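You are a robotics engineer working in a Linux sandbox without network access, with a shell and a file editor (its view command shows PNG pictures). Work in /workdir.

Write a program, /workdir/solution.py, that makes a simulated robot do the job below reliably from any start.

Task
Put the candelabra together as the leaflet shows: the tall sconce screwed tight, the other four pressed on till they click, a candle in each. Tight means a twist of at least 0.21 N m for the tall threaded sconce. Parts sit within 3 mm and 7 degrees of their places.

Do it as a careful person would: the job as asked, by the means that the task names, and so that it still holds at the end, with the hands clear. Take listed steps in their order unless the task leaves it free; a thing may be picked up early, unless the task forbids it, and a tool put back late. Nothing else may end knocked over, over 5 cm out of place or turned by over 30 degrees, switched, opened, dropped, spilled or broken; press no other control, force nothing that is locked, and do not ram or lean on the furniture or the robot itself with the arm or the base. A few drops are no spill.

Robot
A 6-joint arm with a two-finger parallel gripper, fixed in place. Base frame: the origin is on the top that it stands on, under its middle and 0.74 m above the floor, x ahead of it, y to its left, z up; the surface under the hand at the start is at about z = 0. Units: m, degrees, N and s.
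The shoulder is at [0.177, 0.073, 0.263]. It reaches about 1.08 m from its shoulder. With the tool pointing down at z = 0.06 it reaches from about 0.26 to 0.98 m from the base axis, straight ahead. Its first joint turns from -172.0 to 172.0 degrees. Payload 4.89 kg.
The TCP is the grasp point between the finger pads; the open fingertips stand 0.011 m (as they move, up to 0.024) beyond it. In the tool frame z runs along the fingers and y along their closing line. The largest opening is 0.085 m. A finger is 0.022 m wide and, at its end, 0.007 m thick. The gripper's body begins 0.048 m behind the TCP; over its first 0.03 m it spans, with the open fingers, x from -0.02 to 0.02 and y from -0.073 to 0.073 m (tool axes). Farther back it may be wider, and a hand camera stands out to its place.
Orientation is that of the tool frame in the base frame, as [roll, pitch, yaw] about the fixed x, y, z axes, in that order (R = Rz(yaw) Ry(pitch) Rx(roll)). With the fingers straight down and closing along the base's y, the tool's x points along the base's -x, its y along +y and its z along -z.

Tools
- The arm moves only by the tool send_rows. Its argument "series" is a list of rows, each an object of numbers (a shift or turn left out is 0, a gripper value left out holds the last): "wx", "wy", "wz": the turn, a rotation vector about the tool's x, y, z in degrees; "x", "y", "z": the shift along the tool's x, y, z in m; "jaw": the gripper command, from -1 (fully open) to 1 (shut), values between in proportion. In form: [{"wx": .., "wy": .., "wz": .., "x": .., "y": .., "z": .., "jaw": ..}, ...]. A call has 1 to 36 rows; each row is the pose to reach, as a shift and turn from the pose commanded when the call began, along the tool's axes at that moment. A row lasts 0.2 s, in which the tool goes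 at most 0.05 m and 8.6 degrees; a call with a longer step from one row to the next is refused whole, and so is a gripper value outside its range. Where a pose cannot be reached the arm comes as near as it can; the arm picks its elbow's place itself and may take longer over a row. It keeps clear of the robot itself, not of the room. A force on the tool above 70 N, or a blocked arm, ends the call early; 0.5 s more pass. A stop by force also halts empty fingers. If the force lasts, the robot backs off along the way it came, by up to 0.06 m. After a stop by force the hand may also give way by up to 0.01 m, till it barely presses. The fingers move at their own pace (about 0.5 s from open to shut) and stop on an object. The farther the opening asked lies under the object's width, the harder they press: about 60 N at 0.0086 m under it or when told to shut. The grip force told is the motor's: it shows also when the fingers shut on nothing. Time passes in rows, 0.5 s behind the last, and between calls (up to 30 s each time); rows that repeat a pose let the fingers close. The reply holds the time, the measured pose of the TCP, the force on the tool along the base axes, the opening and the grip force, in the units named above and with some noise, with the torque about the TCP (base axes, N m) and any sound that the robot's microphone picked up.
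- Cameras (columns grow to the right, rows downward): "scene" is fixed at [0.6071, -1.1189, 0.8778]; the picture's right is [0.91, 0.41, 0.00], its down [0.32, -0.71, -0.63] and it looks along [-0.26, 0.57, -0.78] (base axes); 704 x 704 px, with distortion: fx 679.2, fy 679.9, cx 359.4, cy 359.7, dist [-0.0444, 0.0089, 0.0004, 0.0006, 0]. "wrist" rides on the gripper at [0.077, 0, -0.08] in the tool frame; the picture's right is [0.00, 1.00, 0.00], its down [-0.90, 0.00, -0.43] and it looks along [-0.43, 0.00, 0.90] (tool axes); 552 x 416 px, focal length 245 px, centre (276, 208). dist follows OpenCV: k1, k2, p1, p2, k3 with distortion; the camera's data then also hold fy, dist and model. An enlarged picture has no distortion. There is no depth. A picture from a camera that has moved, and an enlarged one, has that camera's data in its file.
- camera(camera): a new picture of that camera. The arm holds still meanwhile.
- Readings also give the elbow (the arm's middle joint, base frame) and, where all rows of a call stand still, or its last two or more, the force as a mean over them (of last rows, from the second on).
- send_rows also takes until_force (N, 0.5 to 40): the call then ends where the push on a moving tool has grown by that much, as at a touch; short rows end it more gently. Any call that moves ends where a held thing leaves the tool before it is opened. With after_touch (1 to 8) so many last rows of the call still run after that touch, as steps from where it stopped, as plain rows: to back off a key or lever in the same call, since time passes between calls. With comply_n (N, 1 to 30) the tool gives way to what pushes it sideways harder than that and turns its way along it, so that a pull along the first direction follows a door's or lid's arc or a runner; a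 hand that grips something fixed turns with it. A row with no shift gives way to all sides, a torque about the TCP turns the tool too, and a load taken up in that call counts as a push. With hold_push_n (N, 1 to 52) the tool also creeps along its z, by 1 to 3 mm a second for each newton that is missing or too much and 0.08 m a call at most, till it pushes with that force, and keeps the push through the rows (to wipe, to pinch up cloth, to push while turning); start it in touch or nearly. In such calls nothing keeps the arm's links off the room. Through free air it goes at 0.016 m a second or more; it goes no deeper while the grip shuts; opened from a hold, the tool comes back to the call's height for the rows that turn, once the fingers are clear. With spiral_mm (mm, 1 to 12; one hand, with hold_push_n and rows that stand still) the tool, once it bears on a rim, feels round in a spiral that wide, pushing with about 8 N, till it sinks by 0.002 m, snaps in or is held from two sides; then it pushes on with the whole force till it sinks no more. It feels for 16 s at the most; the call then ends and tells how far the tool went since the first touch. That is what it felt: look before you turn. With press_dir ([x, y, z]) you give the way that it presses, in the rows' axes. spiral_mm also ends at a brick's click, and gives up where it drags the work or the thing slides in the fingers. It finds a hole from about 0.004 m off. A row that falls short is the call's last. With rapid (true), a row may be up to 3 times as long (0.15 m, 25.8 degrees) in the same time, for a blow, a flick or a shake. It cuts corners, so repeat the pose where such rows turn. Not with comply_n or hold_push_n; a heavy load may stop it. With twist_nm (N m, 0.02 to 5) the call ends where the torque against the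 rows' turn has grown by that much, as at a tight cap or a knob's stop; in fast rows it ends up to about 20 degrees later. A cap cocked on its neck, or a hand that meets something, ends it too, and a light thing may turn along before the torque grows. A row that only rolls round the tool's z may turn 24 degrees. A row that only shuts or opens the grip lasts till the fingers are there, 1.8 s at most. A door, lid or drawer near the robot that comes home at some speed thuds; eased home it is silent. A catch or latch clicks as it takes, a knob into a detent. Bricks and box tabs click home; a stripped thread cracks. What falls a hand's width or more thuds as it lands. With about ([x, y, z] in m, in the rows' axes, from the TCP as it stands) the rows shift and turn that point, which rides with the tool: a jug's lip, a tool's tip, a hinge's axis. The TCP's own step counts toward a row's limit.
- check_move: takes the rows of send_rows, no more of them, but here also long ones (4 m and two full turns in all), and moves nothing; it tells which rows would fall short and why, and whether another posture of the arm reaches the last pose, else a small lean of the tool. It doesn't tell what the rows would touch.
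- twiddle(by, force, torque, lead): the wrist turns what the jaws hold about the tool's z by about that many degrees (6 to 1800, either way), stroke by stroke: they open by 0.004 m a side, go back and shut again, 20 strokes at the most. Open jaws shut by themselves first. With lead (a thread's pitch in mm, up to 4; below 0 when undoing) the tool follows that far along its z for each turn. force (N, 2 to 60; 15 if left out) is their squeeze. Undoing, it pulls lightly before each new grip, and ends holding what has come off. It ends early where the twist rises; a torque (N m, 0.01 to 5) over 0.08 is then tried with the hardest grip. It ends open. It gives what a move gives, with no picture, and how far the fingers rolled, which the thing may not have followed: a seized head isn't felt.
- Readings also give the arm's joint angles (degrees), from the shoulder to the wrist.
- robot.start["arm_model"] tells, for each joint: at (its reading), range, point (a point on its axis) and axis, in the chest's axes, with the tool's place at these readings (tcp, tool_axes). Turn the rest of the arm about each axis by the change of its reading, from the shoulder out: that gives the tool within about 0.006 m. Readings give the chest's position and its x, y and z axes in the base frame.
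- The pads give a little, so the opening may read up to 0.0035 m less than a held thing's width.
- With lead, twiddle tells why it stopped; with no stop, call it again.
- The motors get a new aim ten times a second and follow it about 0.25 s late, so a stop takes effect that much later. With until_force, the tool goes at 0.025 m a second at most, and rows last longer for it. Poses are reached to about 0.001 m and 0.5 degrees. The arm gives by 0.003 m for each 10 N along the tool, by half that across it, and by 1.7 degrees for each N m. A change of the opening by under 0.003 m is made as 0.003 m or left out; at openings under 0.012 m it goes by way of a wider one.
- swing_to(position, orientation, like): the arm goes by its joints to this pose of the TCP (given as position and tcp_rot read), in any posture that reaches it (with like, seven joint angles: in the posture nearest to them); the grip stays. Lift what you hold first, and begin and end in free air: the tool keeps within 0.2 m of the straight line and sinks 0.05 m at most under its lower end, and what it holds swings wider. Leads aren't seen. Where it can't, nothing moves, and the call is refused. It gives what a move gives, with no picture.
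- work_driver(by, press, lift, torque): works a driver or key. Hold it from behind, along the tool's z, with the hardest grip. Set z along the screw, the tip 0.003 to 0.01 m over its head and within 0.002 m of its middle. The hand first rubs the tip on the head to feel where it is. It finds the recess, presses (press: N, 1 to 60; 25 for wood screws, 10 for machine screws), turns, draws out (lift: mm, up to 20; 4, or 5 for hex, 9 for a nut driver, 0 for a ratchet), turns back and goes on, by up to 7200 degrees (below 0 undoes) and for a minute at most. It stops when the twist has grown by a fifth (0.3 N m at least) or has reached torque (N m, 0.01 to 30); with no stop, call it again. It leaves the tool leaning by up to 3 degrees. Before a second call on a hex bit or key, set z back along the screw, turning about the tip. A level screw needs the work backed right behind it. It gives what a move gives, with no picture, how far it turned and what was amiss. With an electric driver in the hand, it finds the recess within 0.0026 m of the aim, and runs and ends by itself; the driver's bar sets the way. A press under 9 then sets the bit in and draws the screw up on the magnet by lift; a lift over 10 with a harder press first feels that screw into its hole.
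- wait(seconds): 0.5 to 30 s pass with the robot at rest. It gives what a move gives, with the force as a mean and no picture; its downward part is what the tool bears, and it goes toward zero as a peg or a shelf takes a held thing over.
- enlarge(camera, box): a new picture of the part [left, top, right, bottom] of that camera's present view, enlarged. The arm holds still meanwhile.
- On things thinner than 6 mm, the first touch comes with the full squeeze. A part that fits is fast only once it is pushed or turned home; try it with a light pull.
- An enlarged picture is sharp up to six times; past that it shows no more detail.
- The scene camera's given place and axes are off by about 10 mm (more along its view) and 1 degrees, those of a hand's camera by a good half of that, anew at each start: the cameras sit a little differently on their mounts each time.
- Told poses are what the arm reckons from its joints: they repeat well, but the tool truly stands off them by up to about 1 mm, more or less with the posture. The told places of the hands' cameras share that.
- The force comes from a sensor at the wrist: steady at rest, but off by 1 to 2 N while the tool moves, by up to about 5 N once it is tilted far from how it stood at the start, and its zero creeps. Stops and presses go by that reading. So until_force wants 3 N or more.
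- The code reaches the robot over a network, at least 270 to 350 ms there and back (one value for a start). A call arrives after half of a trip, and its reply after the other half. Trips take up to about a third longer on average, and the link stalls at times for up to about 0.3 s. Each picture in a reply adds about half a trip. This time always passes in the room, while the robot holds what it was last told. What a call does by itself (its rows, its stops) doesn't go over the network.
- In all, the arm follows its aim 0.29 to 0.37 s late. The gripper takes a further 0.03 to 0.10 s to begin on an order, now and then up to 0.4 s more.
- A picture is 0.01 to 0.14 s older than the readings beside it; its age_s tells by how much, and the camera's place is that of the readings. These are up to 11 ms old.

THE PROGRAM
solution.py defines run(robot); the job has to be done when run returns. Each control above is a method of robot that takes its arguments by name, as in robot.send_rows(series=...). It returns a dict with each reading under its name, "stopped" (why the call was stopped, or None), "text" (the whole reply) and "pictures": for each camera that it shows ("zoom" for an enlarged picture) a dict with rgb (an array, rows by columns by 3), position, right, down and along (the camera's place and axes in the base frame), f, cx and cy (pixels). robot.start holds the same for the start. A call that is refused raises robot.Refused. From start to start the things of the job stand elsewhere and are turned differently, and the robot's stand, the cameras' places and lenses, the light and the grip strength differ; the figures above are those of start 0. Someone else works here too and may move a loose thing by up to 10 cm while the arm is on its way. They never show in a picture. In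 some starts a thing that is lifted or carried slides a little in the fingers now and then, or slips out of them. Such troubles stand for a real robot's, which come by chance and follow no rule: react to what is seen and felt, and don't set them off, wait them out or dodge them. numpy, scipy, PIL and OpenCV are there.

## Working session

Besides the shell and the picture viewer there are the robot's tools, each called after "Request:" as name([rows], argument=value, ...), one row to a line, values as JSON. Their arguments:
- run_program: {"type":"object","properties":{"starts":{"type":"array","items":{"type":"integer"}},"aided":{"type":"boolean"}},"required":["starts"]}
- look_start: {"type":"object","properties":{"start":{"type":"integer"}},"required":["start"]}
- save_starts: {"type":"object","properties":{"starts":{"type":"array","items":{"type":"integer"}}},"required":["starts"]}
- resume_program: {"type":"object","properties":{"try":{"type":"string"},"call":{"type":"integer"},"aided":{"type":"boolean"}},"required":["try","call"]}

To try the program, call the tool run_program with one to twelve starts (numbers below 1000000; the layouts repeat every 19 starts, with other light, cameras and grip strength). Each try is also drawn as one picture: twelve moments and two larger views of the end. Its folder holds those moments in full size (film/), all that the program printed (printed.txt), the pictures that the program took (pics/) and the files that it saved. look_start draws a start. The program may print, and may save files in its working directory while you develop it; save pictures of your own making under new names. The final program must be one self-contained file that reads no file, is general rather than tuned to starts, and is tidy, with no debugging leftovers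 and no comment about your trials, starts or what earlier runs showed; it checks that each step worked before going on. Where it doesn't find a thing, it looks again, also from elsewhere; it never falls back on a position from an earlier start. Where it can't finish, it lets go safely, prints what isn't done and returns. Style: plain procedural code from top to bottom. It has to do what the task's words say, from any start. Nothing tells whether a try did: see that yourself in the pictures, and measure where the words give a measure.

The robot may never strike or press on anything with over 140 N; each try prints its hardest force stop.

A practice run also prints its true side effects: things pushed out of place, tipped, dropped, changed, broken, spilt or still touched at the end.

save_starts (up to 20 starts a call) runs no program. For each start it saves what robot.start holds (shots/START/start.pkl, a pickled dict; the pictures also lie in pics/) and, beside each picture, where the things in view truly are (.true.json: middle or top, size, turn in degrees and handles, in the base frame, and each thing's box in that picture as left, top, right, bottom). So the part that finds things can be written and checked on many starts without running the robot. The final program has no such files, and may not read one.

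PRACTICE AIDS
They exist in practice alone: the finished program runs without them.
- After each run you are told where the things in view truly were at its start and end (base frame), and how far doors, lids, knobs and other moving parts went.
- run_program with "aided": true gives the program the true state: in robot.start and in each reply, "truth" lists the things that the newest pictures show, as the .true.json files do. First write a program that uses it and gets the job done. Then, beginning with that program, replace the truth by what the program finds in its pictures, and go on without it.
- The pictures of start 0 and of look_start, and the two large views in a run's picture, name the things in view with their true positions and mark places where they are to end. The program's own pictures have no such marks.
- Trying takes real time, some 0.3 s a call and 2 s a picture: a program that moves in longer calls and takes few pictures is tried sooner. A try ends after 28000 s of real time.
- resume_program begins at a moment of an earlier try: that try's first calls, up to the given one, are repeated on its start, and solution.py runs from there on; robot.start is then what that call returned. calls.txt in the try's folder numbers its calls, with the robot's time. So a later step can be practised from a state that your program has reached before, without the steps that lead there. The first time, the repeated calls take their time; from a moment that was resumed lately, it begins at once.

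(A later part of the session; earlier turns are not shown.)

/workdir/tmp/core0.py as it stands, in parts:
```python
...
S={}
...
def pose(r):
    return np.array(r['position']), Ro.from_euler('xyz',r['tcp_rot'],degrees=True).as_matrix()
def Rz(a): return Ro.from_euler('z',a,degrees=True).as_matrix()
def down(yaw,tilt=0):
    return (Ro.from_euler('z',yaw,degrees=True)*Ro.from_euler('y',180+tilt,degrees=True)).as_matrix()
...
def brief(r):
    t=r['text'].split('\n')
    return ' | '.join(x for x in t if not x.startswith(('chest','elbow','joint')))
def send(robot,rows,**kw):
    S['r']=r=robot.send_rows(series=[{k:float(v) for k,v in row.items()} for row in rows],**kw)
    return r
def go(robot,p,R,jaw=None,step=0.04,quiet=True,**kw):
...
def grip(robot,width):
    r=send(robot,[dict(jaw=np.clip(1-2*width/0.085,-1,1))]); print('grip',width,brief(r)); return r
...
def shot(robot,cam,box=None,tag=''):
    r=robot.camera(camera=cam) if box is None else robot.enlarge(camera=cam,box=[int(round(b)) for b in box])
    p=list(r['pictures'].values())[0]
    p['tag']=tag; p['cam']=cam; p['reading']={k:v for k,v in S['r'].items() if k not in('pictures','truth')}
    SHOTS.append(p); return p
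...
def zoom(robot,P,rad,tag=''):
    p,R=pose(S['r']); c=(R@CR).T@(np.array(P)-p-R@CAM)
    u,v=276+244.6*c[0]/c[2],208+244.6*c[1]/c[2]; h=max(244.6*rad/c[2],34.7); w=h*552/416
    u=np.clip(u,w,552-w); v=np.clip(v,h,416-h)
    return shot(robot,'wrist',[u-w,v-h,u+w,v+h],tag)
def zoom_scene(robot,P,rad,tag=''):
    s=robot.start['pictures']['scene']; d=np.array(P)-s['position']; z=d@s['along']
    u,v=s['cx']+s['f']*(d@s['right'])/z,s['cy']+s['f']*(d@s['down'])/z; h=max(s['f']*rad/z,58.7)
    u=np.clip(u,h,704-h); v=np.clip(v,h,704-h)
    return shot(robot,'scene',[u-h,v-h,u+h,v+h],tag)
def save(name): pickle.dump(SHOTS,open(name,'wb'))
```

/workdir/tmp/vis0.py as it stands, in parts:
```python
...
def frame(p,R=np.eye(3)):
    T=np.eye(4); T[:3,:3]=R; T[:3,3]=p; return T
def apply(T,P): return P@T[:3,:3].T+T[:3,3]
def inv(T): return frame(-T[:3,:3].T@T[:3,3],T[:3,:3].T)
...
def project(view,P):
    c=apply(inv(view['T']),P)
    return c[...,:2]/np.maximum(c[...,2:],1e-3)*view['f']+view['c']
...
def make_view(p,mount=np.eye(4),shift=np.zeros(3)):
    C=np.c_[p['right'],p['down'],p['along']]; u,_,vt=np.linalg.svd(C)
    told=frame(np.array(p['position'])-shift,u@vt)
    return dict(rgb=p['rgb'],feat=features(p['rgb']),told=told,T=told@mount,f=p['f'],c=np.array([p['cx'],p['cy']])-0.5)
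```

View /workdir/tmp/g.png

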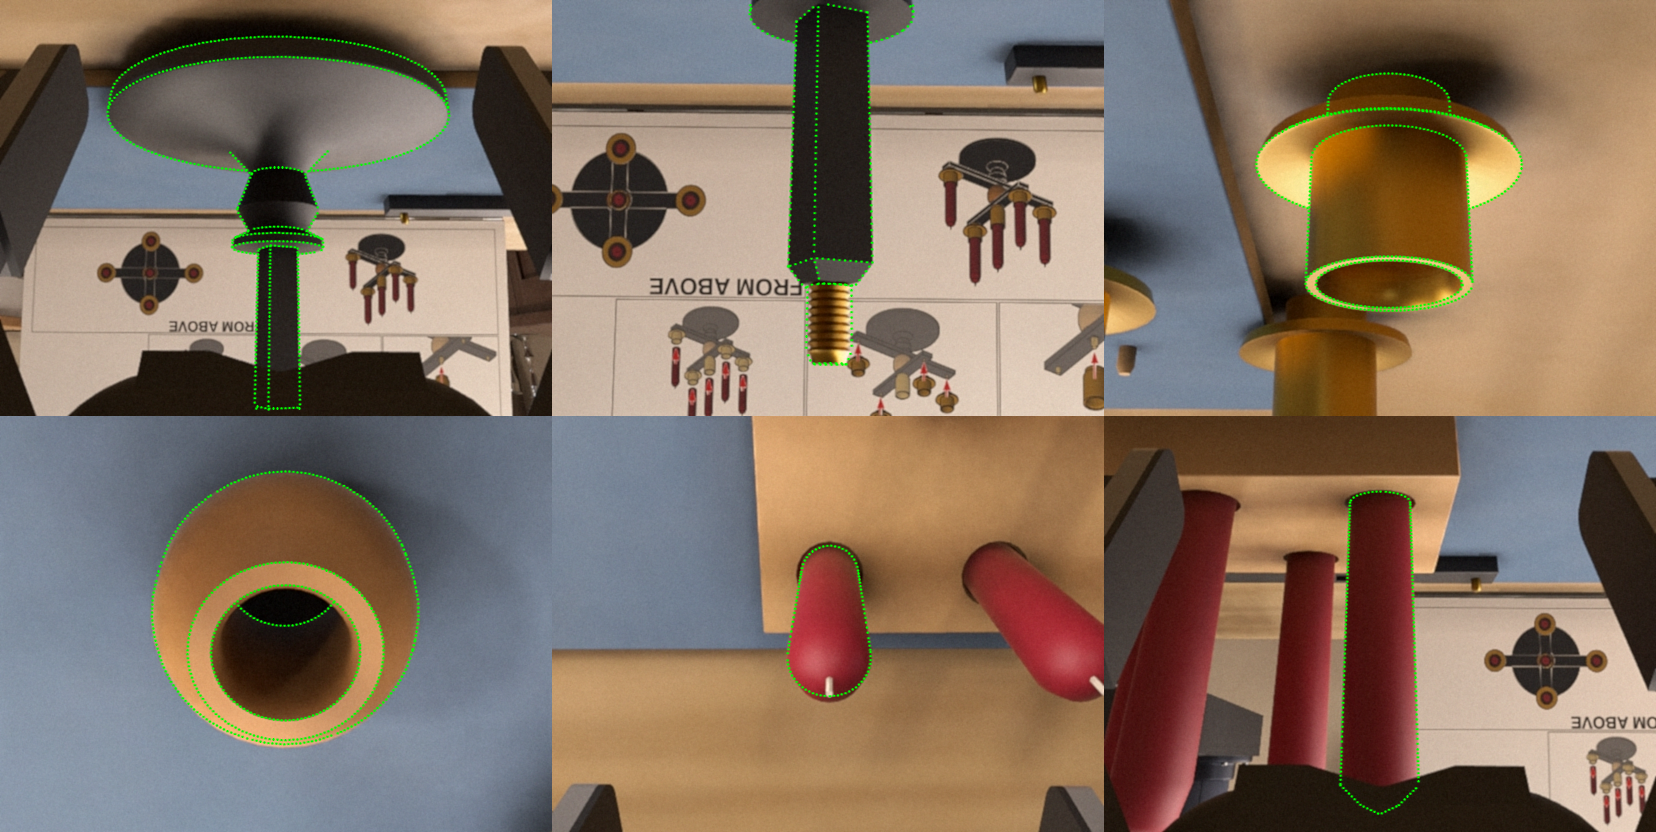

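```bash
cd /workdir; cat > tmp/e2h.py <<'E'
def up(robot,z,**kw):
    p,R=pose(S['r']); return go(robot,[p[0],p[1],z],S.get('R',R),**kw)
def over(robot,xy,z,R,safe=0.2,jaw=None):
    p,R0=pose(S['r'])
    if p[2]<safe-0.002: go(robot,[p[0],p[1],safe],R0)
    S['R']=R
    go(robot,[xy[0],xy[1],max(safe,z)],R,jaw=jaw); go(robot,[xy[0],xy[1],z],R); return go(robot,[xy[0],xy[1],z],R)
def jw(w): return float(np.clip(1-2*w/0.085,-1,1))
def weigh(robot,t=''):
    S['r']=r=robot.wait(seconds=0.6); print('wait',t,brief(r)); return r
def sink(robot,dz,f,step=0.004,t='',**kw):
    n=int(np.ceil(dz/step)); r=send(robot,[dict(z=dz*k/n) for k in range(1,n+1)],until_force=f,**kw); print('sink',t,f,brief(r)); return r
def inhand(robot,t,z=0.02,rad=0.035):
    p,R=pose(S['r']); zoom(robot,p+z*R[:,2],rad,t); shot(robot,'wrist',tag=t+'_full')
E
cat > tmp/e2.py <<'E'
def run(robot):
    S['r']=robot.start
    for w in [0.085,0.06,0.04,0.025,0.012]:
        over(robot,[0.52,-0.42],0.035,down(0),safe=0.035 if w<0.08 else 0.2,jaw=jw(w)); grip(robot,w)
        p,R=pose(S['r'])
        zoom(robot,p+0.0*R[:,2]+0.5*w*R[:,1],0.03,'fingerR'); zoom(robot,p+0.0*R[:,2]-0.5*w*R[:,1],0.03,'fingerL'); shot(robot,'wrist',tag='fingers')
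        sink(robot,0.03,4,0.001); weigh(robot,'tip')
    # foot
    over(robot,[0.3935,-0.5711],0.097,down(-24.9),jaw=jw(0.04)); weigh(robot,'empty'); grip(robot,0)
    up(robot,0.12,step=0.01); weigh(robot,'foot'); inhand(robot,'foot')
    go(robot,[0.315,-0.53,0.12],down(0),step=0.02); weigh(robot,'foot'); S['R']=down(0)
    sink(robot,0.035,weight:=10); weigh(robot,'foot down'); grip(robot,0.04); weigh(robot)
    F=pose(S['r'])[0][:2]; print('F',F)
    up(robot,0.16); zoom(robot,[*F,0.1],0.04,'foot2'); zoom(robot,[*F,0.05],0.08,'foot2')
    # long arm
    over(robot,[0.2155,-0.7702],0.08,down(-90),jaw=jw(0.05)); shot(robot,'wrist',tag='long'); zoom(robot,[0.2155,-0.7702,0.019],0.03,'long')
    up(robot,0.034); weigh(robot,'empty'); grip(robot,0); up(robot,0.08); weigh(robot,'long'); inhand(robot,'long')
    over(robot,F,0.165,down(-90),safe=0.19); inhand(robot,'long_over')
    sink(robot,0.08,6,t='long'); weigh(robot,'long seated'); inhand(robot,'long_on'); grip(robot,0.05); up(robot,0.18); shot(robot,'wrist',tag='after')
    # bead
    over(robot,[0.3276,-0.7292],0.037,down(0),jaw=jw(0.06)); weigh(robot,'empty'); grip(robot,0); up(robot,0.08); weigh(robot,'bead'); inhand(robot,'bead')
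    over(robot,F,0.165,down(0),safe=0.19); inhand(robot,'bead_over')
    sink(robot,0.08,6,t='bead'); weigh(robot,'bead seated'); grip(robot,0.06); up(robot,0.18); shot(robot,'wrist',tag='after')
    # short arm
    over(robot,[0.22035,-0.31536],0.034,down(-90),jaw=jw(0.04)); weigh(robot,'empty'); grip(robot,0); up(robot,0.08); weigh(robot,'short'); inhand(robot,'short')
    over(robot,F,0.165,down(0),safe=0.19); inhand(robot,'short_over')
    sink(robot,0.05,6,t='short'); weigh(robot,'short seated'); grip(robot,0.05); up(robot,0.18); shot(robot,'wrist',tag='after'); zoom(robot,[*F,0.115],0.03,'after')
    zoom_scene(robot,[*F,0.08],0.1,'after')
    save('s2.pkl')
E
cat tmp/core0.py tmp/e2h.py tmp/e2.py > solution.py
```

```text
(no output)
```

Request:
run_program(starts=[9])

```text
start 9: the program ran to its end; ended at 202 s after 138 calls; force stops 0; side effects: none; picture: runs/006_start9/film.png
truly, at the start (base frame, m): iron candelabra foot middle [0.393, -0.571, 0.069], turned -115.0 degrees; long cross arm middle [0.215, -0.77, 0.018], turned 90.0 degrees; short red candle middle [0.38, -0.335, 0.068], turned 90.0 degrees; short red candle middle [0.38, -0.275, 0.068], turned 90.0 degrees; short cross arm middle [0.22, -0.315, 0.018], turned 90.0 degrees; short red candle middle [0.38, -0.215, 0.068], turned 90.0 degrees; short red candle middle [0.315, -0.305, 0.068], turned 90.0 degrees; oak spacer bead middle [0.327, -0.729, 0.025], turned 11.0 degrees; short red candle middle [0.315, -0.245, 0.068], turned 90.0 degrees; drip sconce middle [0.305, -0.835, 0.026], turned 90.0 degrees; drip sconce middle [0.435, -0.865, 0.017], turned 141.0 degrees; drip sconce middle [0.38, -0.795, 0.026], turned 90.0 degrees; drip sconce middle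 [0.451, -0.748, 0.017], turned 119.0 degrees; tall threaded sconce middle [0.237, -0.182, 0.024], turned 42.0 degrees
truly, at the end (base frame, m): iron candelabra foot middle [0.315, -0.53, 0.069], turned -90.0 degrees; long cross arm middle [0.315, -0.53, 0.074], turned 90.0 degrees; short red candle middle [0.38, -0.335, 0.068], turned 90.0 degrees; short red candle middle [0.38, -0.275, 0.068], turned 90.0 degrees; short cross arm middle [0.314, -0.531, 0.116], turned 180.0 degrees; short red candle middle [0.38, -0.215, 0.068], turned 90.0 degrees; short red candle middle [0.315, -0.305, 0.068], turned 90.0 degrees; oak spacer bead middle [0.314, -0.531, 0.091], turned 11.0 degrees; short red candle middle [0.315, -0.245, 0.068], turned 90.0 degrees; drip sconce middle [0.305, -0.835, 0.026], turned 90.0 degrees; drip sconce middle [0.435, -0.865, 0.017], turned 141.0 degrees; drip sconce middle [0.38, -0.795, 0.026], turned 90.0 degrees; drip sconce middle [0.451, -0.748, 0.017], turned 119.0 degrees; tall threaded sconce middle [0.239, -0.184, 0.024], turned -35.0 degrees; blue felt board middle [0.295, -0.55, 0.018], turned 90.0 degrees; candelabra leaflet middle [0.013, -0.56, 0.133], turned 90.0 degrees
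rasp_force: 45.8
wait bead time_s: 149.1 | position: [0.3278, -0.7293, 0.0803] | tcp_rot: [179.8, 0.3, 180.0] | ft_force: [-0.6, 0.1, -1.1] | mean force: [-0.52, 0.06, -0.88] | torque: [-0.02, -0.09, -0.01] | width: 0.0372 | grasp_force: 46.3
sink bead 6 time_s: 162.6 | position: [0.3154, -0.5312, 0.103] | tcp_rot: [180.0, 0.1, 179.9] | ft_force: [-0.4, -0.1, 0.7] | torque: [-0.01, -0.06, -0.01] | width: 0.0372 | grasp_force: 45.9 | stopped in row 18: the force on the tool changed by as much as was asked; the commanded pose now lies on the row's line, as far along as the tool got
wait bead seated time_s: 164.0 | position: [0.3154, -0.5311, 0.103] | tcp_rot: [180.0, 0.1, 179.9] | ft_force: [-0.3, -0.1, 0.3] | mean force: [-0.41, -0.24, 0.3] | torque: [0.01, -0.05, 0.0] | width: 0.0372 | grasp_force: 45.8
grip 0.06 time_s: 165.5 | position: [0.3154, -0.531, 0.1029] | tcp_rot: [179.7, -0.3, 179.9] | ft_force: [-0.4, -0.5, 0.2] | mean force: [-0.4, -0.39, 0.17] | torque: [0.07, -0.06, 0.0] | width: 0.0608 | grasp_force: 0.1
wait empty time_s: 177.8 | position: [0.22, -0.316, 0.0342] | tcp_rot: [179.9, 0.1, 90.3] | ft_force: [-0.5, 0.1, -0.1] | mean force: [-0.65, 0.14, -0.13] | torque: [-0.03, -0.07, 0.01] | width: 0.0408 | grasp_force: 0.1
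grip 0 time_s: 179.2 | position: [0.22, -0.316, 0.0342] | tcp_rot: [179.9, 0.0, 90.3] | ft_force: [-0.7, 0.4, 2.2] | mean force: [-0.57, 0.3, 0.75] | torque: [-0.36, -0.07, -0.01] | width: 0.0239 | grasp_force: 46.0
wait short time_s: 182.3 | position: [0.2202, -0.3155, 0.08] | tcp_rot: [179.9, 0.0, 89.8] | ft_force: [-0.3, 0.0, -1.5] | mean force: [-0.29, 0.06, -1.7] | torque: [-0.01, -0.04, -0.01] | width: 0.0239 | grasp_force: 45.8
sink short 6 time_s: 195.8 | position: [0.3155, -0.5307, 0.1325] | tcp_rot: [180.0, 0.2, -179.9] | ft_force: [-0.4, -0.3, 1.3] | torque: [0.03, -0.06, 0.0] | width: 0.0239 | grasp_force: 45.6 | stopped in row 11: the force on the tool changed by as much as was asked; the commanded pose now lies on the row's line, as far along as the tool got
wait short seated time_s: 197.3 | position: [0.3155, -0.5307, 0.1325] | tcp_rot: [180.0, 0.2, -179.9] | ft_force: [-0.4, -0.3, 0.4] | mean force: [-0.43, -0.25, 0.52] | torque: [0.03, -0.06, -0.01] | width: 0.0239 | grasp_force: 45.1
grip 0.05 time_s: 198.7 | position: [0.3155, -0.5307, 0.1324] | tcp_rot: [180.0, 0.2, -179.9] | ft_force: [-0.3, -0.1, 0.2] | mean force: [-0.39, -0.21, 0.24] | torque: [-0.01, -0.04, -0.01] | width: 0.0504 | grasp_force: 0.1
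```

```bash
cd /workdir; cat > tmp/pr.sh <<'E'
sed 's/time_s: //; s/position: //; s/tcp_rot: //; s/ft_force: [^|]*| mean force:/mf/; s/ft_force/f/; s/torque/t/; s/grasp_force/g/; s/width/w/; s/the force on the tool changed.*/TOUCH/' $1 | cut -c1-260
E
bash tmp/pr.sh runs/006_start9/printed.txt | grep -v '^grip 0\.' | head -28
python3 - <<'E'
import pickle, numpy as np, cv2
from PIL import Image
s=pickle.load(open('runs/006_start9/s2.pkl','rb'))
ims=[]
for i,p in enumerate(s):
    if i in (1,3,4,5,6,7,8,10,12,13,14,18): continue
    im=cv2.resize(p['rgb'],(276,208),interpolation=cv2.INTER_AREA); cv2.putText(im,f"{i} {p['tag']}",(3,14),0,0.45,(255,255,0),1); ims.append(im)
while len(ims)%6: ims.append(ims[0]*0)
Image.fromarray(np.vstack([np.hstack(ims[k:k+6]) for k in range(0,len(ims),6)])).save('tmp/g.png')
E
```

```text
sink  4 14.9 | [0.5202, -0.4206, 0.0116] | [-180.0, 0.1, -179.9] | f: [0.4, -0.3, 0.9] | t: [0.03, 0.04, 0.02] | w: 0.0853 | g: 0.3 | stopped in row 27: TOUCH
wait tip 16.4 | [0.5202, -0.4206, 0.0117] | [-180.0, 0.1, -179.9] | mf [0.33, -0.14, 0.63] | t: [0.05, 0.05, 0.01] | w: 0.0853 | g: 0.7
sink  4 29.4 | [0.5199, -0.4203, 0.0199] | [179.9, -0.2, 179.9] | f: [0.0, 0.4, 0.6] | t: [-0.01, 0.01, 0.0] | w: 0.0601 | g: 0.1 | stopped in row 18: TOUCH
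wait tip 30.9 | [0.5199, -0.4203, 0.0199] | [179.9, -0.2, 179.9] | mf [0.14, 0.38, 0.67] | t: [-0.01, 0.0, 0.01] | w: 0.0601 | g: 0.0
sink  4 43.0 | [0.5207, -0.4206, 0.0237] | [179.9, -0.2, 179.9] | f: [0.3, -0.4, 0.4] | t: [0.03, -0.01, 0.01] | w: 0.04 | g: 0.1 | stopped in row 14: TOUCH
wait tip 44.5 | [0.5206, -0.4206, 0.0237] | [179.9, -0.2, 179.9] | mf [0.45, -0.31, 0.34] | t: [0.04, 0.06, 0.01] | w: 0.04 | g: 0.0
sink  4 56.6 | [0.5209, -0.4197, 0.0251] | [179.9, -0.2, 179.9] | f: [0.0, 0.2, 0.7] | t: [0.02, -0.02, 0.02] | w: 0.0252 | g: 0.0 | stopped in row 14: TOUCH
wait tip 58.1 | [0.5209, -0.4198, 0.0251] | [179.9, -0.2, 179.9] | mf [-0.04, -0.06, 0.46] | t: [0.03, 0.0, 0.02] | w: 0.0252 | g: 0.1
sink  4 69.8 | [0.5204, -0.4205, 0.0252] | [179.5, 0.1, 179.9] | f: [-0.4, 0.1, 0.6] | t: [0.0, -0.04, 0.01] | w: 0.012 | g: 0.0 | stopped in row 12: TOUCH
wait tip 71.2 | [0.5204, -0.4206, 0.0252] | [179.5, 0.1, 179.9] | mf [-0.24, 0.08, 0.37] | t: [-0.02, -0.06, 0.0] | w: 0.012 | g: 0.1
wait empty 80.4 | [0.3931, -0.5711, 0.0971] | [179.8, 0.0, 154.9] | mf [-0.02, 0.22, -0.04] | t: [-0.02, -0.01, 0.0] | w: 0.04 | g: 0.0
grip 0 81.8 | [0.3931, -0.5708, 0.0972] | [179.8, 0.0, 154.9] | mf [-0.08, 1.0, 0.68] | t: [0.1, 0.11, -0.04] | w: 0.012 | g: 46.2
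wait foot 85.1 | [0.3929, -0.5711, 0.1189] | [179.8, 0.0, 154.9] | mf [-0.47, 0.11, -20.59] | t: [-0.01, -0.09, -0.01] | w: 0.012 | g: 45.6
wait foot 89.8 | [0.3148, -0.5303, 0.1207] | [-179.9, -0.1, -180.0] | mf [0.16, -0.13, -20.03] | t: [0.06, 0.02, 0.0] | w: 0.012 | g: 46.3
sink  10 92.5 | [0.3151, -0.5306, 0.0972] | [-179.8, -0.1, 179.9] | f: [-0.2, -0.7, -17.6] | t: [0.08, 0.01, 0.0] | w: 0.012 | g: 45.3 | stopped in row 9: TOUCH
wait foot down 93.9 | [0.3151, -0.5305, 0.0972] | [-179.9, -0.1, -180.0] | mf [-0.45, 0.15, -18.56] | t: [0.06, -0.02, 0.0] | w: 0.012 | g: 46.1
wait  96.8 | [0.3151, -0.5305, 0.0972] | [-179.9, -0.1, 179.9] | mf [0.04, -0.3, -0.16] | t: [0.07, 0.02, -0.01] | w: 0.0408 | g: 0.1
F [ 0.3151 -0.5305]
wait empty 112.0 | [0.2155, -0.7699, 0.0341] | [-179.7, -0.1, 90.4] | mf [-0.24, -0.15, -0.05] | t: [0.04, -0.04, 0.0] | w: 0.0497 | g: 0.1
grip 0 113.6 | [0.2155, -0.7699, 0.0344] | [-179.9, -0.3, 90.4] | mf [-0.26, 0.08, 0.4] | t: [0.35, -0.11, -0.05] | w: 0.0239 | g: 45.5
wait long 116.7 | [0.2154, -0.7697, 0.0797] | [-179.9, -0.1, 89.9] | mf [-0.41, 0.03, -2.28] | t: [0.01, -0.05, -0.02] | w: 0.0239 | g: 45.6
sink long 6 128.6 | [0.3159, -0.5307, 0.1424] | [-179.9, -0.1, 90.4] | f: [-0.2, -0.1, -1.9] | t: [0.01, -0.03, -0.01] | w: 0.0239 | g: 45.4 | stopped in row 8: TOUCH
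wait long seated 130.0 | [0.3159, -0.5305, 0.1425] | [-179.9, -0.1, 90.4] | mf [-0.3, 0.17, -1.97] | t: [-0.02, -0.02, -0.02] | w: 0.0239 | g: 45.9
wait empty 144.6 | [0.3278, -0.7294, 0.0369] | [-180.0, -0.1, -180.0] | mf [-0.14, 0.18, 0.25] | t: [-0.05, -0.04, 0.01] | w: 0.0608 | g: 0.1
grip 0 146.0 | [0.3278, -0.7295, 0.0371] | [-180.0, -0.1, -180.0] | mf [-0.17, 0.34, 0.47] | t: [-0.03, 0.01, 0.01] | w: 0.0372 | g: 45.8
wait bead 149.1 | [0.3278, -0.7293, 0.0803] | [179.8, 0.3, 180.0] | mf [-0.52, 0.06, -0.88] | t: [-0.02, -0.09, -0.01] | w: 0.0372 | g: 46.3
sink bead 6 162.6 | [0.3154, -0.5312, 0.103] | [180.0, 0.1, 179.9] | f: [-0.4, -0.1, 0.7] | t: [-0.01, -0.06, -0.01] | w: 0.0372 | g: 45.9 | stopped in row 18: TOUCH
wait bead seated 164.0 | [0.3154, -0.5311, 0.103] | [180.0, 0.1, 179.9] | mf [-0.41, -0.24, 0.3] | t: [0.01, -0.05, 0.0] | w: 0.0372 | g: 45.8
```

View /workdir/tmp/g.png

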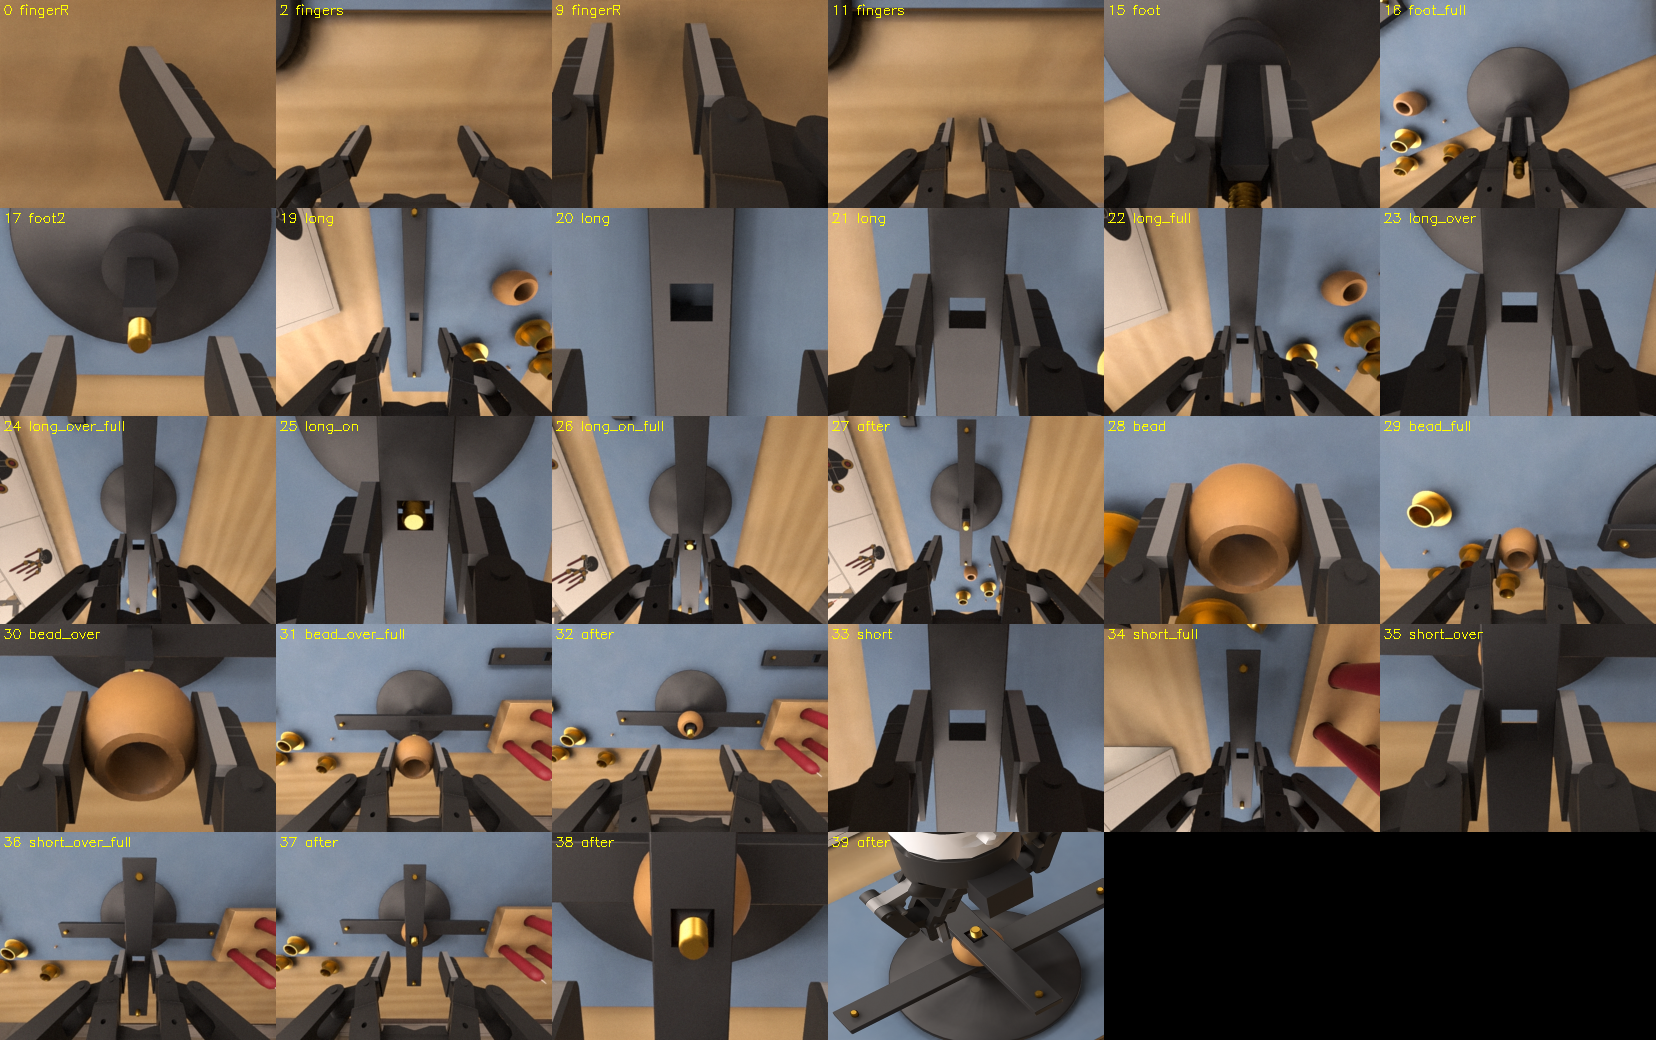

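```bash
cd /workdir; tail -3 runs/006_start9/calls.txt | cut -c1-200; cat > tmp/e3.py <<'E'
def err(p,R):
    q,Q=pose(S['r']); return np.round((q-p)*1000,1),Ro.from_matrix(Q@R.T).as_rotvec(degrees=True).round(1)
def run(robot):
    S['r']=robot.wait(seconds=0.5)
    up(robot,0.2)
    for tgt,R in [([0.45,-0.5,0.2],down(0)),([0.4,-0.62,0.16],down(-70))]:
        tgt=np.array(tgt)
        go(robot,tgt,R); print('A',*err(tgt,R))
        for k in range(2): S['r']=robot.wait(seconds=0.5); print(' wait',*err(tgt,R))
        for k in range(4): go(robot,tgt,R); print(' corr',*err(tgt,R))
        for k in range(6):
            tgt=tgt+[0.0003,0,0]; send(robot,[dict(zip('xyz',R.T@[0.0003,0,0]))]*2); print(' step',*err(tgt,R))
        for k in range(3):
            tgt=tgt+[0,0,-0.01]; send(robot,[dict(z=0.005),dict(z=0.01),dict(z=0.01)]); print(' down',*err(tgt,R))
    up(robot,0.3)
    P=np.array([0.55,-0.62,0.33]); R=down(-53,-80)
    go(robot,P,R,jaw=-1); S['r']=robot.wait(seconds=0.5); zoom_scene(robot,P-0.1*R[:,2],0.16,'gripA')
    R2=R@Rz(90); go(robot,P,R2); S['r']=robot.wait(seconds=0.5); zoom_scene(robot,P-0.1*R[:,2],0.16,'gripB')
    R2=R@Rz(180); go(robot,P,R2,jaw=0.3); S['r']=robot.wait(seconds=0.5); zoom_scene(robot,P-0.1*R[:,2],0.16,'gripC')
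    go(robot,P,R); go(robot,[0.45,-0.5,0.3],down(0))
    # tall sconce
    C=np.array([0.2395,-0.1842,0.0237]); yaw=54.9
    R=down(yaw,-35); print(R.round(2))
    tcp=C-0.0175*R[:,2]
    go(robot,[0.3,-0.3,0.25],down(yaw),jaw=jw(0.045))
    pre=tcp-0.06*R[:,2]
    go(robot,[pre[0],pre[1],0.25],R); go(robot,pre,R); zoom(robot,C,0.035,'tall'); go(robot,tcp,R,step=0.01,until_force=8,quiet=False); grip(robot,0)
    S['R']=R; up(robot,0.2); weigh(robot,'tall'); inhand(robot,'tall')
    R2=down(0,55); B=np.array([0.5,-0.35,0.021]); tcp=B-0.0175*R2[:,2]
    go(robot,[0.33,-0.33,0.3],R); go(robot,tcp+[0,0,0.2],R2); go(robot,tcp+[0,0,0.015],R2); go(robot,tcp+[0,0,0.015],R2); inhand(robot,'tall2'); shot(robot,'scene',tag='tall2')
    go(robot,tcp-[0,0,0.01],R2,step=0.002,until_force=4,quiet=False); print(tcp); grip(robot,0.05)
    p,_=pose(S['r']); go(robot,p-0.05*R2[:,2]+[0,0,0.03],R2); zoom(robot,B,0.035,'tall3')
    go(robot,[B[0],B[1],0.12],down(0)); zoom(robot,B,0.035,'tall3')
    go(robot,[B[0],B[1],0.09],down(-90)); zoom(robot,B,0.035,'tall3')
    save('s3.pkl')
E
cat tmp/core0.py tmp/e2h.py tmp/e3.py > solution.py
```

```text
136 200.7 s camera
137 201.2 s enlarge
138 201.7 s enlarge
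```

Request:
resume_program(try="006_start9", call=138)

```text
start 9: the program crashed; ended at 261 s after 37 calls; force stops 0; side effects: none; picture: runs/007_start9/film.png
truly, at the start (base frame, m): iron candelabra foot middle [0.393, -0.571, 0.069], turned -115.0 degrees; long cross arm middle [0.215, -0.77, 0.018], turned 90.0 degrees; short red candle middle [0.38, -0.335, 0.068], turned 90.0 degrees; short red candle middle [0.38, -0.275, 0.068], turned 90.0 degrees; short cross arm middle [0.22, -0.315, 0.018], turned 90.0 degrees; short red candle middle [0.38, -0.215, 0.068], turned 90.0 degrees; short red candle middle [0.315, -0.305, 0.068], turned 90.0 degrees; oak spacer bead middle [0.327, -0.729, 0.025], turned 11.0 degrees; short red candle middle [0.315, -0.245, 0.068], turned 90.0 degrees; drip sconce middle [0.305, -0.835, 0.026], turned 90.0 degrees; drip sconce middle [0.435, -0.865, 0.017], turned 141.0 degrees; drip sconce middle [0.38, -0.795, 0.026], turned 90.0 degrees; drip sconce middle [0.451, -0.748, 0.017], turned 119.0 degrees; tall threaded sconce middle [0.237, -0.182, 0.024], turned 42.0 degrees
truly, at the end (base frame, m): iron candelabra foot middle [0.315, -0.53, 0.069], turned -90.0 degrees; long cross arm middle [0.315, -0.53, 0.074], turned 90.0 degrees; short red candle middle [0.38, -0.335, 0.068], turned 90.0 degrees; short red candle middle [0.38, -0.275, 0.068], turned 90.0 degrees; short cross arm middle [0.314, -0.531, 0.116], turned 180.0 degrees; short red candle middle [0.38, -0.215, 0.068], turned 90.0 degrees; oak spacer bead middle [0.314, -0.531, 0.091], turned 11.0 degrees; short red candle middle [0.315, -0.245, 0.068], turned 90.0 degrees; drip sconce middle [0.305, -0.835, 0.026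], turned 90.0 degrees; drip sconce middle [0.435, -0.865, 0.017], turned 141.0 degrees; drip sconce middle [0.38, -0.795, 0.026], turned 90.0 degrees; drip sconce middle [0.451, -0.748, 0.017], turned 119.0 degrees; tall threaded sconce middle [0.239, -0.184, 0.024], turned -35.0 degrees; blue felt board middle [0.295, -0.55, 0.018], turned 90.0 degrees
A [ 0.6 -0.2 -1.3] [-0.   0.3  0. ]
 wait [ 0.3 -0.3 -1.3] [-0.   0.3  0. ]
 wait [ 0.3 -0.3 -1.3] [-0.   0.3  0. ]
 corr [ 0.2 -0.3  0.5] [-0.   0.3  0. ]
 corr [-0.1  0.4 -0.3] [-0.3 -0.2 -0. ]
 corr [-0.1  0.3  0. ] [ 0.1 -0.1  0. ]
 corr [-0.1  0.4  0. ] [ 0.1 -0.1  0. ]
 step [ 0.4 -0.2  0. ] [ 0.1 -0.1  0. ]
 step [-0.  -0.2  0. ] [ 0.1 -0.1  0. ]
 step [-0.3 -0.2  0. ] [ 0.1 -0.1  0. ]
 step [-0.1 -0.8 -0.2] [ 0.1 -0.1  0. ]
 step [0.4 0.  0.1] [ 0.1 -0.1  0. ]
 step [0.1 0.  0. ] [ 0.1 -0.1  0. ]
 down [ 0.1 -0.1  0.1] [ 0.2 -0.1  0. ]
 down [ 0.2 -0.1  0. ] [ 0.1 -0.1  0. ]
 down [ 0.1 -0.2  0.3] [ 0.1 -0.1  0. ]
A [ 0.   0.1 -0.1] [-0.   0.3  0. ]
 wait [ 0.   0.  -0.1] [-0.   0.3  0.1]
 wait [ 0.   0.  -0.1] [-0.   0.3  0.1]
 corr [-0.2  0.1 -0.2] [ 0.1 -0.2 -0.3]
 corr [-0.1  0.1 -0.3] [ 0.  -0.1  0.2]
 corr [0.  0.2 0.4] [-0.3  0.1 -0.2]
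 corr [-0.1  0.2  0.3] [-0.2  0.  -0.2]
 step [ 0.8 -0.2  0.5] [-0.2  0.  -0.2]
 step [ 0.4 -0.2  0.5] [-0.2  0.  -0.2]
 step [ 0.1 -0.2  0.5] [-0.2  0.  -0.2]
 step [-0.2 -0.2  0.5] [-0.2  0.  -0.2]
 step [ 0.3 -0.9  0.5] [-0.2  0.  -0.2]
 step [ 0.3 -0.2  0.4] [-0.2  0.  -0.2]
 down [ 0.1 -0.3  0.1] [-0.2  0.  -0.2]
 down [ 0.2  0.  -0.3] [-0.2  0.  -0.2]
 down [0.2 0.  0.1] [-0.1  0.1 -0.2]
Traceback (most recent call last):
  File "solution.py", line 96, in run
    go(robot,P,R,jaw=-1); S['r']=robot.wait(seconds=0.5); zoom_scene(robot,P-0.1*R[:,2],0.16,'gripA')
                                                          ~~~~~~~~~~^^^^^^^^^^^^^^^^^^^^^^^^^^^^^^^^^
  File "solution.py", line 61, in zoom_scene
    s=robot.start['pictures']['scene']; d=np.array(P)-s['position']; z=d@s['along']
      ~~~~~~~~~~~~~~~~~~~~~~~^^^^^^^^^
KeyError: 'scene'
```

```bash
cd /workdir; python3 - <<'E'
s=open('tmp/core0.py').read()
s=s.replace("s=robot.start['pictures']['scene'];","s=S['scene']=S.get('scene') or robot.camera(camera='scene')['pictures']['scene'];")
open('tmp/core0.py','w').write(s)
s=open('tmp/e3.py').read()
a=s.index("    for tgt,R in"); b=s.index("    up(robot,0.3)")
open('tmp/e3.py','w').write(s[:a]+s[b:])
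E
cat tmp/core0.py tmp/e2h.py tmp/e3.py > solution.py
```

```text
(no output)
```

Request:
resume_program(try="006_start9", call=138)

```text
start 9: the program ran to its end; ended at 283 s after 43 calls; force stops 0; side effects: none; picture: runs/008_start9/film.png
truly, at the start (base frame, m): iron candelabra foot middle [0.393, -0.571, 0.069], turned -115.0 degrees; long cross arm middle [0.215, -0.77, 0.018], turned 90.0 degrees; short red candle middle [0.38, -0.335, 0.068], turned 90.0 degrees; short red candle middle [0.38, -0.275, 0.068], turned 90.0 degrees; short cross arm middle [0.22, -0.315, 0.018], turned 90.0 degrees; short red candle middle [0.38, -0.215, 0.068], turned 90.0 degrees; short red candle middle [0.315, -0.305, 0.068], turned 90.0 degrees; oak spacer bead middle [0.327, -0.729, 0.025], turned 11.0 degrees; short red candle middle [0.315, -0.245, 0.068], turned 90.0 degrees; drip sconce middle [0.305, -0.835, 0.026], turned 90.0 degrees; drip sconce middle [0.435, -0.865, 0.017], turned 141.0 degrees; drip sconce middle [0.38, -0.795, 0.026], turned 90.0 degrees; drip sconce middle [0.451, -0.748, 0.017], turned 119.0 degrees; tall threaded sconce middle [0.237, -0.182, 0.024], turned 42.0 degrees
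truly, at the end (base frame, m): iron candelabra foot middle [0.315, -0.53, 0.069], turned -90.0 degrees; long cross arm middle [0.315, -0.53, 0.074], turned 90.0 degrees; short red candle middle [0.38, -0.335, 0.068], turned 90.0 degrees; short red candle middle [0.38, -0.275, 0.068], turned 90.0 degrees; short cross arm middle [0.314, -0.531, 0.116], turned 180.0 degrees; short red candle middle [0.38, -0.215, 0.068], turned 90.0 degrees; short red candle middle [0.315, -0.305, 0.068], turned 90.0 degrees; oak spacer bead middle [0.314, -0.531, 0.091], turned 11.0 degrees; short red candle middle [0.315, -0.245, 0.068], turned 90.0 degrees; drip sconce middle [0.305, -0.835, 0.026], turned 90.0 degrees; drip sconce middle [0.435, -0.865, 0.017], turned 141.0 degrees; drip sconce middle [0.38, -0.795, 0.026], turned 90.0 degrees; drip sconce middle [0.451, -0.748, 0.017], turned 119.0 degrees; blue felt board middle [0.295, -0.55, 0.018], turned 90.0 degrees
NO PATH [ 0.55 -0.62  0.33] [  88.   88.   87.   86.   84.   81.   77.   69.   55.   32.    4.  -18.
  -31.  -39.  -43.  -46.  -47.  -48.  -49.  -49.  -49.  -49.  -49.  -48.
  -48.  -47.  -47.  -47.  -46.  -46.  -46.  -45.  -45.  -46.  -46.  -47.
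  -48.  -51.  -54.  -61.  -72.  -91. -117. -143. -159. -168. -174. -177.
 -179.  179.  179.  178.  178.  178.  178.]
go [ 0.55 -0.62  0.33] time_s: 226.5 | position: [0.5497, -0.617, 0.3292] | tcp_rot: [105.6, -23.4, 127.6] | ft_force: [-0.1, -1.1, 0.3] | torque: [0.04, -0.01, 0.19] | width: 0.0296 | grasp_force: 0.0 | out of reach, approached as far as the arm can: row 1 (row 1: joint 3 at its end (1 is at the shoulder); short by 0.001 m and 5.0 degrees)
[[-0.47 -0.82  0.33]
 [-0.67  0.58  0.47]
 [-0.57 -0.   -0.82]]
go [ 0.2337 -0.1924  0.038 ] time_s: 249.2 | position: [0.219, -0.213, 0.0752] | tcp_rot: [180.0, 34.9, -124.9] | ft_force: [0.1, -0.4, 0.7] | torque: [-0.01, 0.03, 0.05] | width: 0.0447 | grasp_force: 0.1 | out of reach, approached as far as the arm can: row 2 (row 2: the arm would meet the robot's body; short by 0.005 m and 0.0 degrees)
grip 0 time_s: 250.8 | position: [0.219, -0.2128, 0.0752] | tcp_rot: [179.9, 34.9, -125.0] | ft_force: [-0.2, -0.5, 0.4] | mean force: [-0.04, -0.64, 0.57] | torque: [0.02, -0.03, 0.05] | width: 0.0 | grasp_force: 37.5
wait tall time_s: 254.3 | position: [0.2183, -0.2132, 0.1994] | tcp_rot: [179.9, 35.2, -125.2] | ft_force: [0.0, -0.5, -0.3] | mean force: [0.18, -0.44, -0.26] | torque: [0.08, -0.04, 0.05] | width: 0.0 | grasp_force: 36.8
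go [ 0.5143 -0.35    0.021 ] time_s: 271.7 | position: [0.5146, -0.3493, 0.0234] | tcp_rot: [-179.8, -55.0, 179.7] | ft_force: [1.3, 0.4, 1.0] | torque: [-0.03, 0.13, 0.02] | width: 0.0 | grasp_force: 36.7 | stopped in row 13: the force on the tool changed by as much as was asked; the commanded pose now lies on the row's line, as far along as the tool got
[ 0.51433516 -0.35        0.03103759]
grip 0.05 time_s: 273.3 | position: [0.5147, -0.3495, 0.0236] | tcp_rot: [-179.8, -55.0, 179.7] | ft_force: [1.2, 0.4, 0.4] | mean force: [1.02, 0.29, 0.4] | torque: [-0.05, 0.06, 0.04] | width: 0.0504 | grasp_force: 0.2
```

```bash
cd /workdir; cat > tmp/gr.py <<'E'
from vis0 import *
import pickle
from PIL import Image
s=pickle.load(open('/workdir/runs/008_start9/s3.pkl','rb'))
ims=[]
for p,pl in zip(s[:3],['A','B','C']):
    v=make_view(p); r=p['reading']; T=frame(r['position'],Rotation.from_euler('xyz',r['tcp_rot'],degrees=True).as_matrix())
    eye=apply(inv(T),v['T'][:3,3]); print(p['tag'],eye.round(2))
    ax=0 if abs(eye[1])>abs(eye[0]) else 1
    a,z=np.meshgrid(np.arange(-0.13,0.13,0.0005),np.arange(-0.28,0.05,0.0005))
    P=np.zeros(a.shape+(3,)); P[...,ax]=a; P[...,2]=z
    uv=project(v,apply(T,P)).astype(np.float32)
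    im=cv2.remap(p['rgb'],uv[...,0],uv[...,1],cv2.INTER_LINEAR); im=(255*(im/255)**0.6).astype(np.uint8)
    for k in range(-120,130,20):
        x=int((k+130)*2); cv2.line(im,(x,0),(x,659),(0,255,0) if k else (255,0,0),1); cv2.putText(im,str(k),(x-10,655),0,0.35,(255,255,0))
    for k in range(-280,50,20):
        y=int((k+280)*2); cv2.line(im,(0,y),(519,y),(0,255,0) if k else (255,0,0),1); cv2.putText(im,str(k),(0,y-2),0,0.35,(255,255,0))
    ims.append(im)
Image.fromarray(np.hstack(ims)).save('/workdir/tmp/g.png')
E
cd tmp; python3 gr.py
```

```text
gripA [-0.68  0.04  0.03]
gripB [0.04 0.68 0.02]
gripC [ 0.13  0.66 -0.15]
```

View /workdir/tmp/g.png

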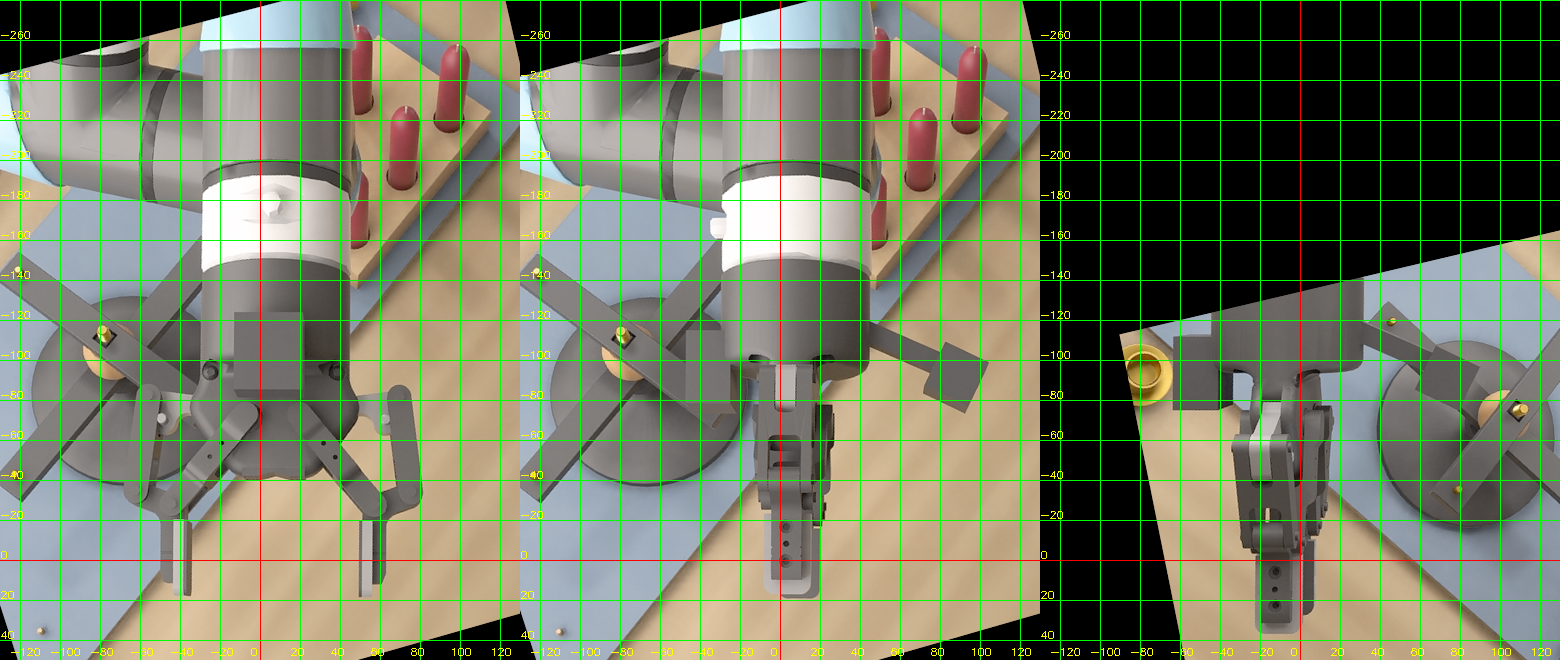

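```bash
cd /workdir; cat > tmp/e4.py <<'E'
def settle(robot,p,R,tol=0.00035):
    for k in range(5):
        q,Q=pose(S['r'])
        if np.linalg.norm((q-p)[:2])<tol: break
        go(robot,p,R)
def run(robot):
    S['r']=robot.wait(seconds=0.5)
    r=robot.check_move(series=[dict(z=-0.05),dict(z=-0.05,x=0.1,wz=90),dict(z=-0.05,x=-0.1,wz=170),dict(z=0,x=-0.7,wz=170),dict(z=0,x=0.25,y=0.45,wz=170)]); print({k:v for k,v in r.items()})
    r=robot.check_move(series=[dict(z=-0.05)]); print({k:v for k,v in r.items()})
    C=np.array([0.2395,-0.1842,0.0237]); yaw=54.9-180
    over(robot,C,0.08,down(yaw),jaw=jw(0.045),safe=0.22); zoom(robot,C,0.035,'tall'); up(robot,0.038); grip(robot,0); up(robot,0.2); weigh(robot,'tall'); inhand(robot,'tall')
    B=np.array([0.5,-0.35,0.0145])
    over(robot,B,0.04,down(180)); sink(robot,0.02,4,0.002); grip(robot,0.045); up(robot,0.1); zoom(robot,B,0.035,'tall')
    R=down(0,-35); tcp=B-0.0175*R[:,2]
    go(robot,[0.52,-0.35,0.2],down(0)); go(robot,tcp-0.03*R[:,2]+[0,0,0.14],R); go(robot,tcp-0.03*R[:,2],R); go(robot,tcp,R,step=0.01,until_force=8,quiet=False); grip(robot,0)
    S['R']=R; go(robot,tcp+[0.03,0,0.08],R); weigh(robot,'tall'); inhand(robot,'tall')
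    R2=down(0,55); B=np.array([0.5,-0.35,0.021]); tcp=B-0.0175*R2[:,2]
    go(robot,tcp+[0,0,0.08],R2); go(robot,tcp+[0,0,0.015],R2); go(robot,tcp+[0,0,0.015],R2); inhand(robot,'tall2'); shot(robot,'scene',tag='tall2')
    go(robot,tcp-[0,0,0.01],R2,step=0.002,until_force=4,quiet=False); print(tcp); grip(robot,0.05)
    p,_=pose(S['r']); go(robot,p-0.05*R2[:,2]+[0,0,0.03],R2); zoom(robot,B,0.035,'tall3')
    go(robot,[B[0],B[1],0.12],down(0)); zoom(robot,B,0.035,'tall3')
    go(robot,[B[0],B[1],0.09],down(-90)); zoom(robot,B,0.035,'tall3')
    go(robot,[B[0],B[1],0.09],down(-180)); zoom(robot,B,0.035,'tall3')
    save('s4.pkl')
E
cat tmp/core0.py tmp/e2h.py tmp/e4.py > solution.py
```

```text
(no output)
```

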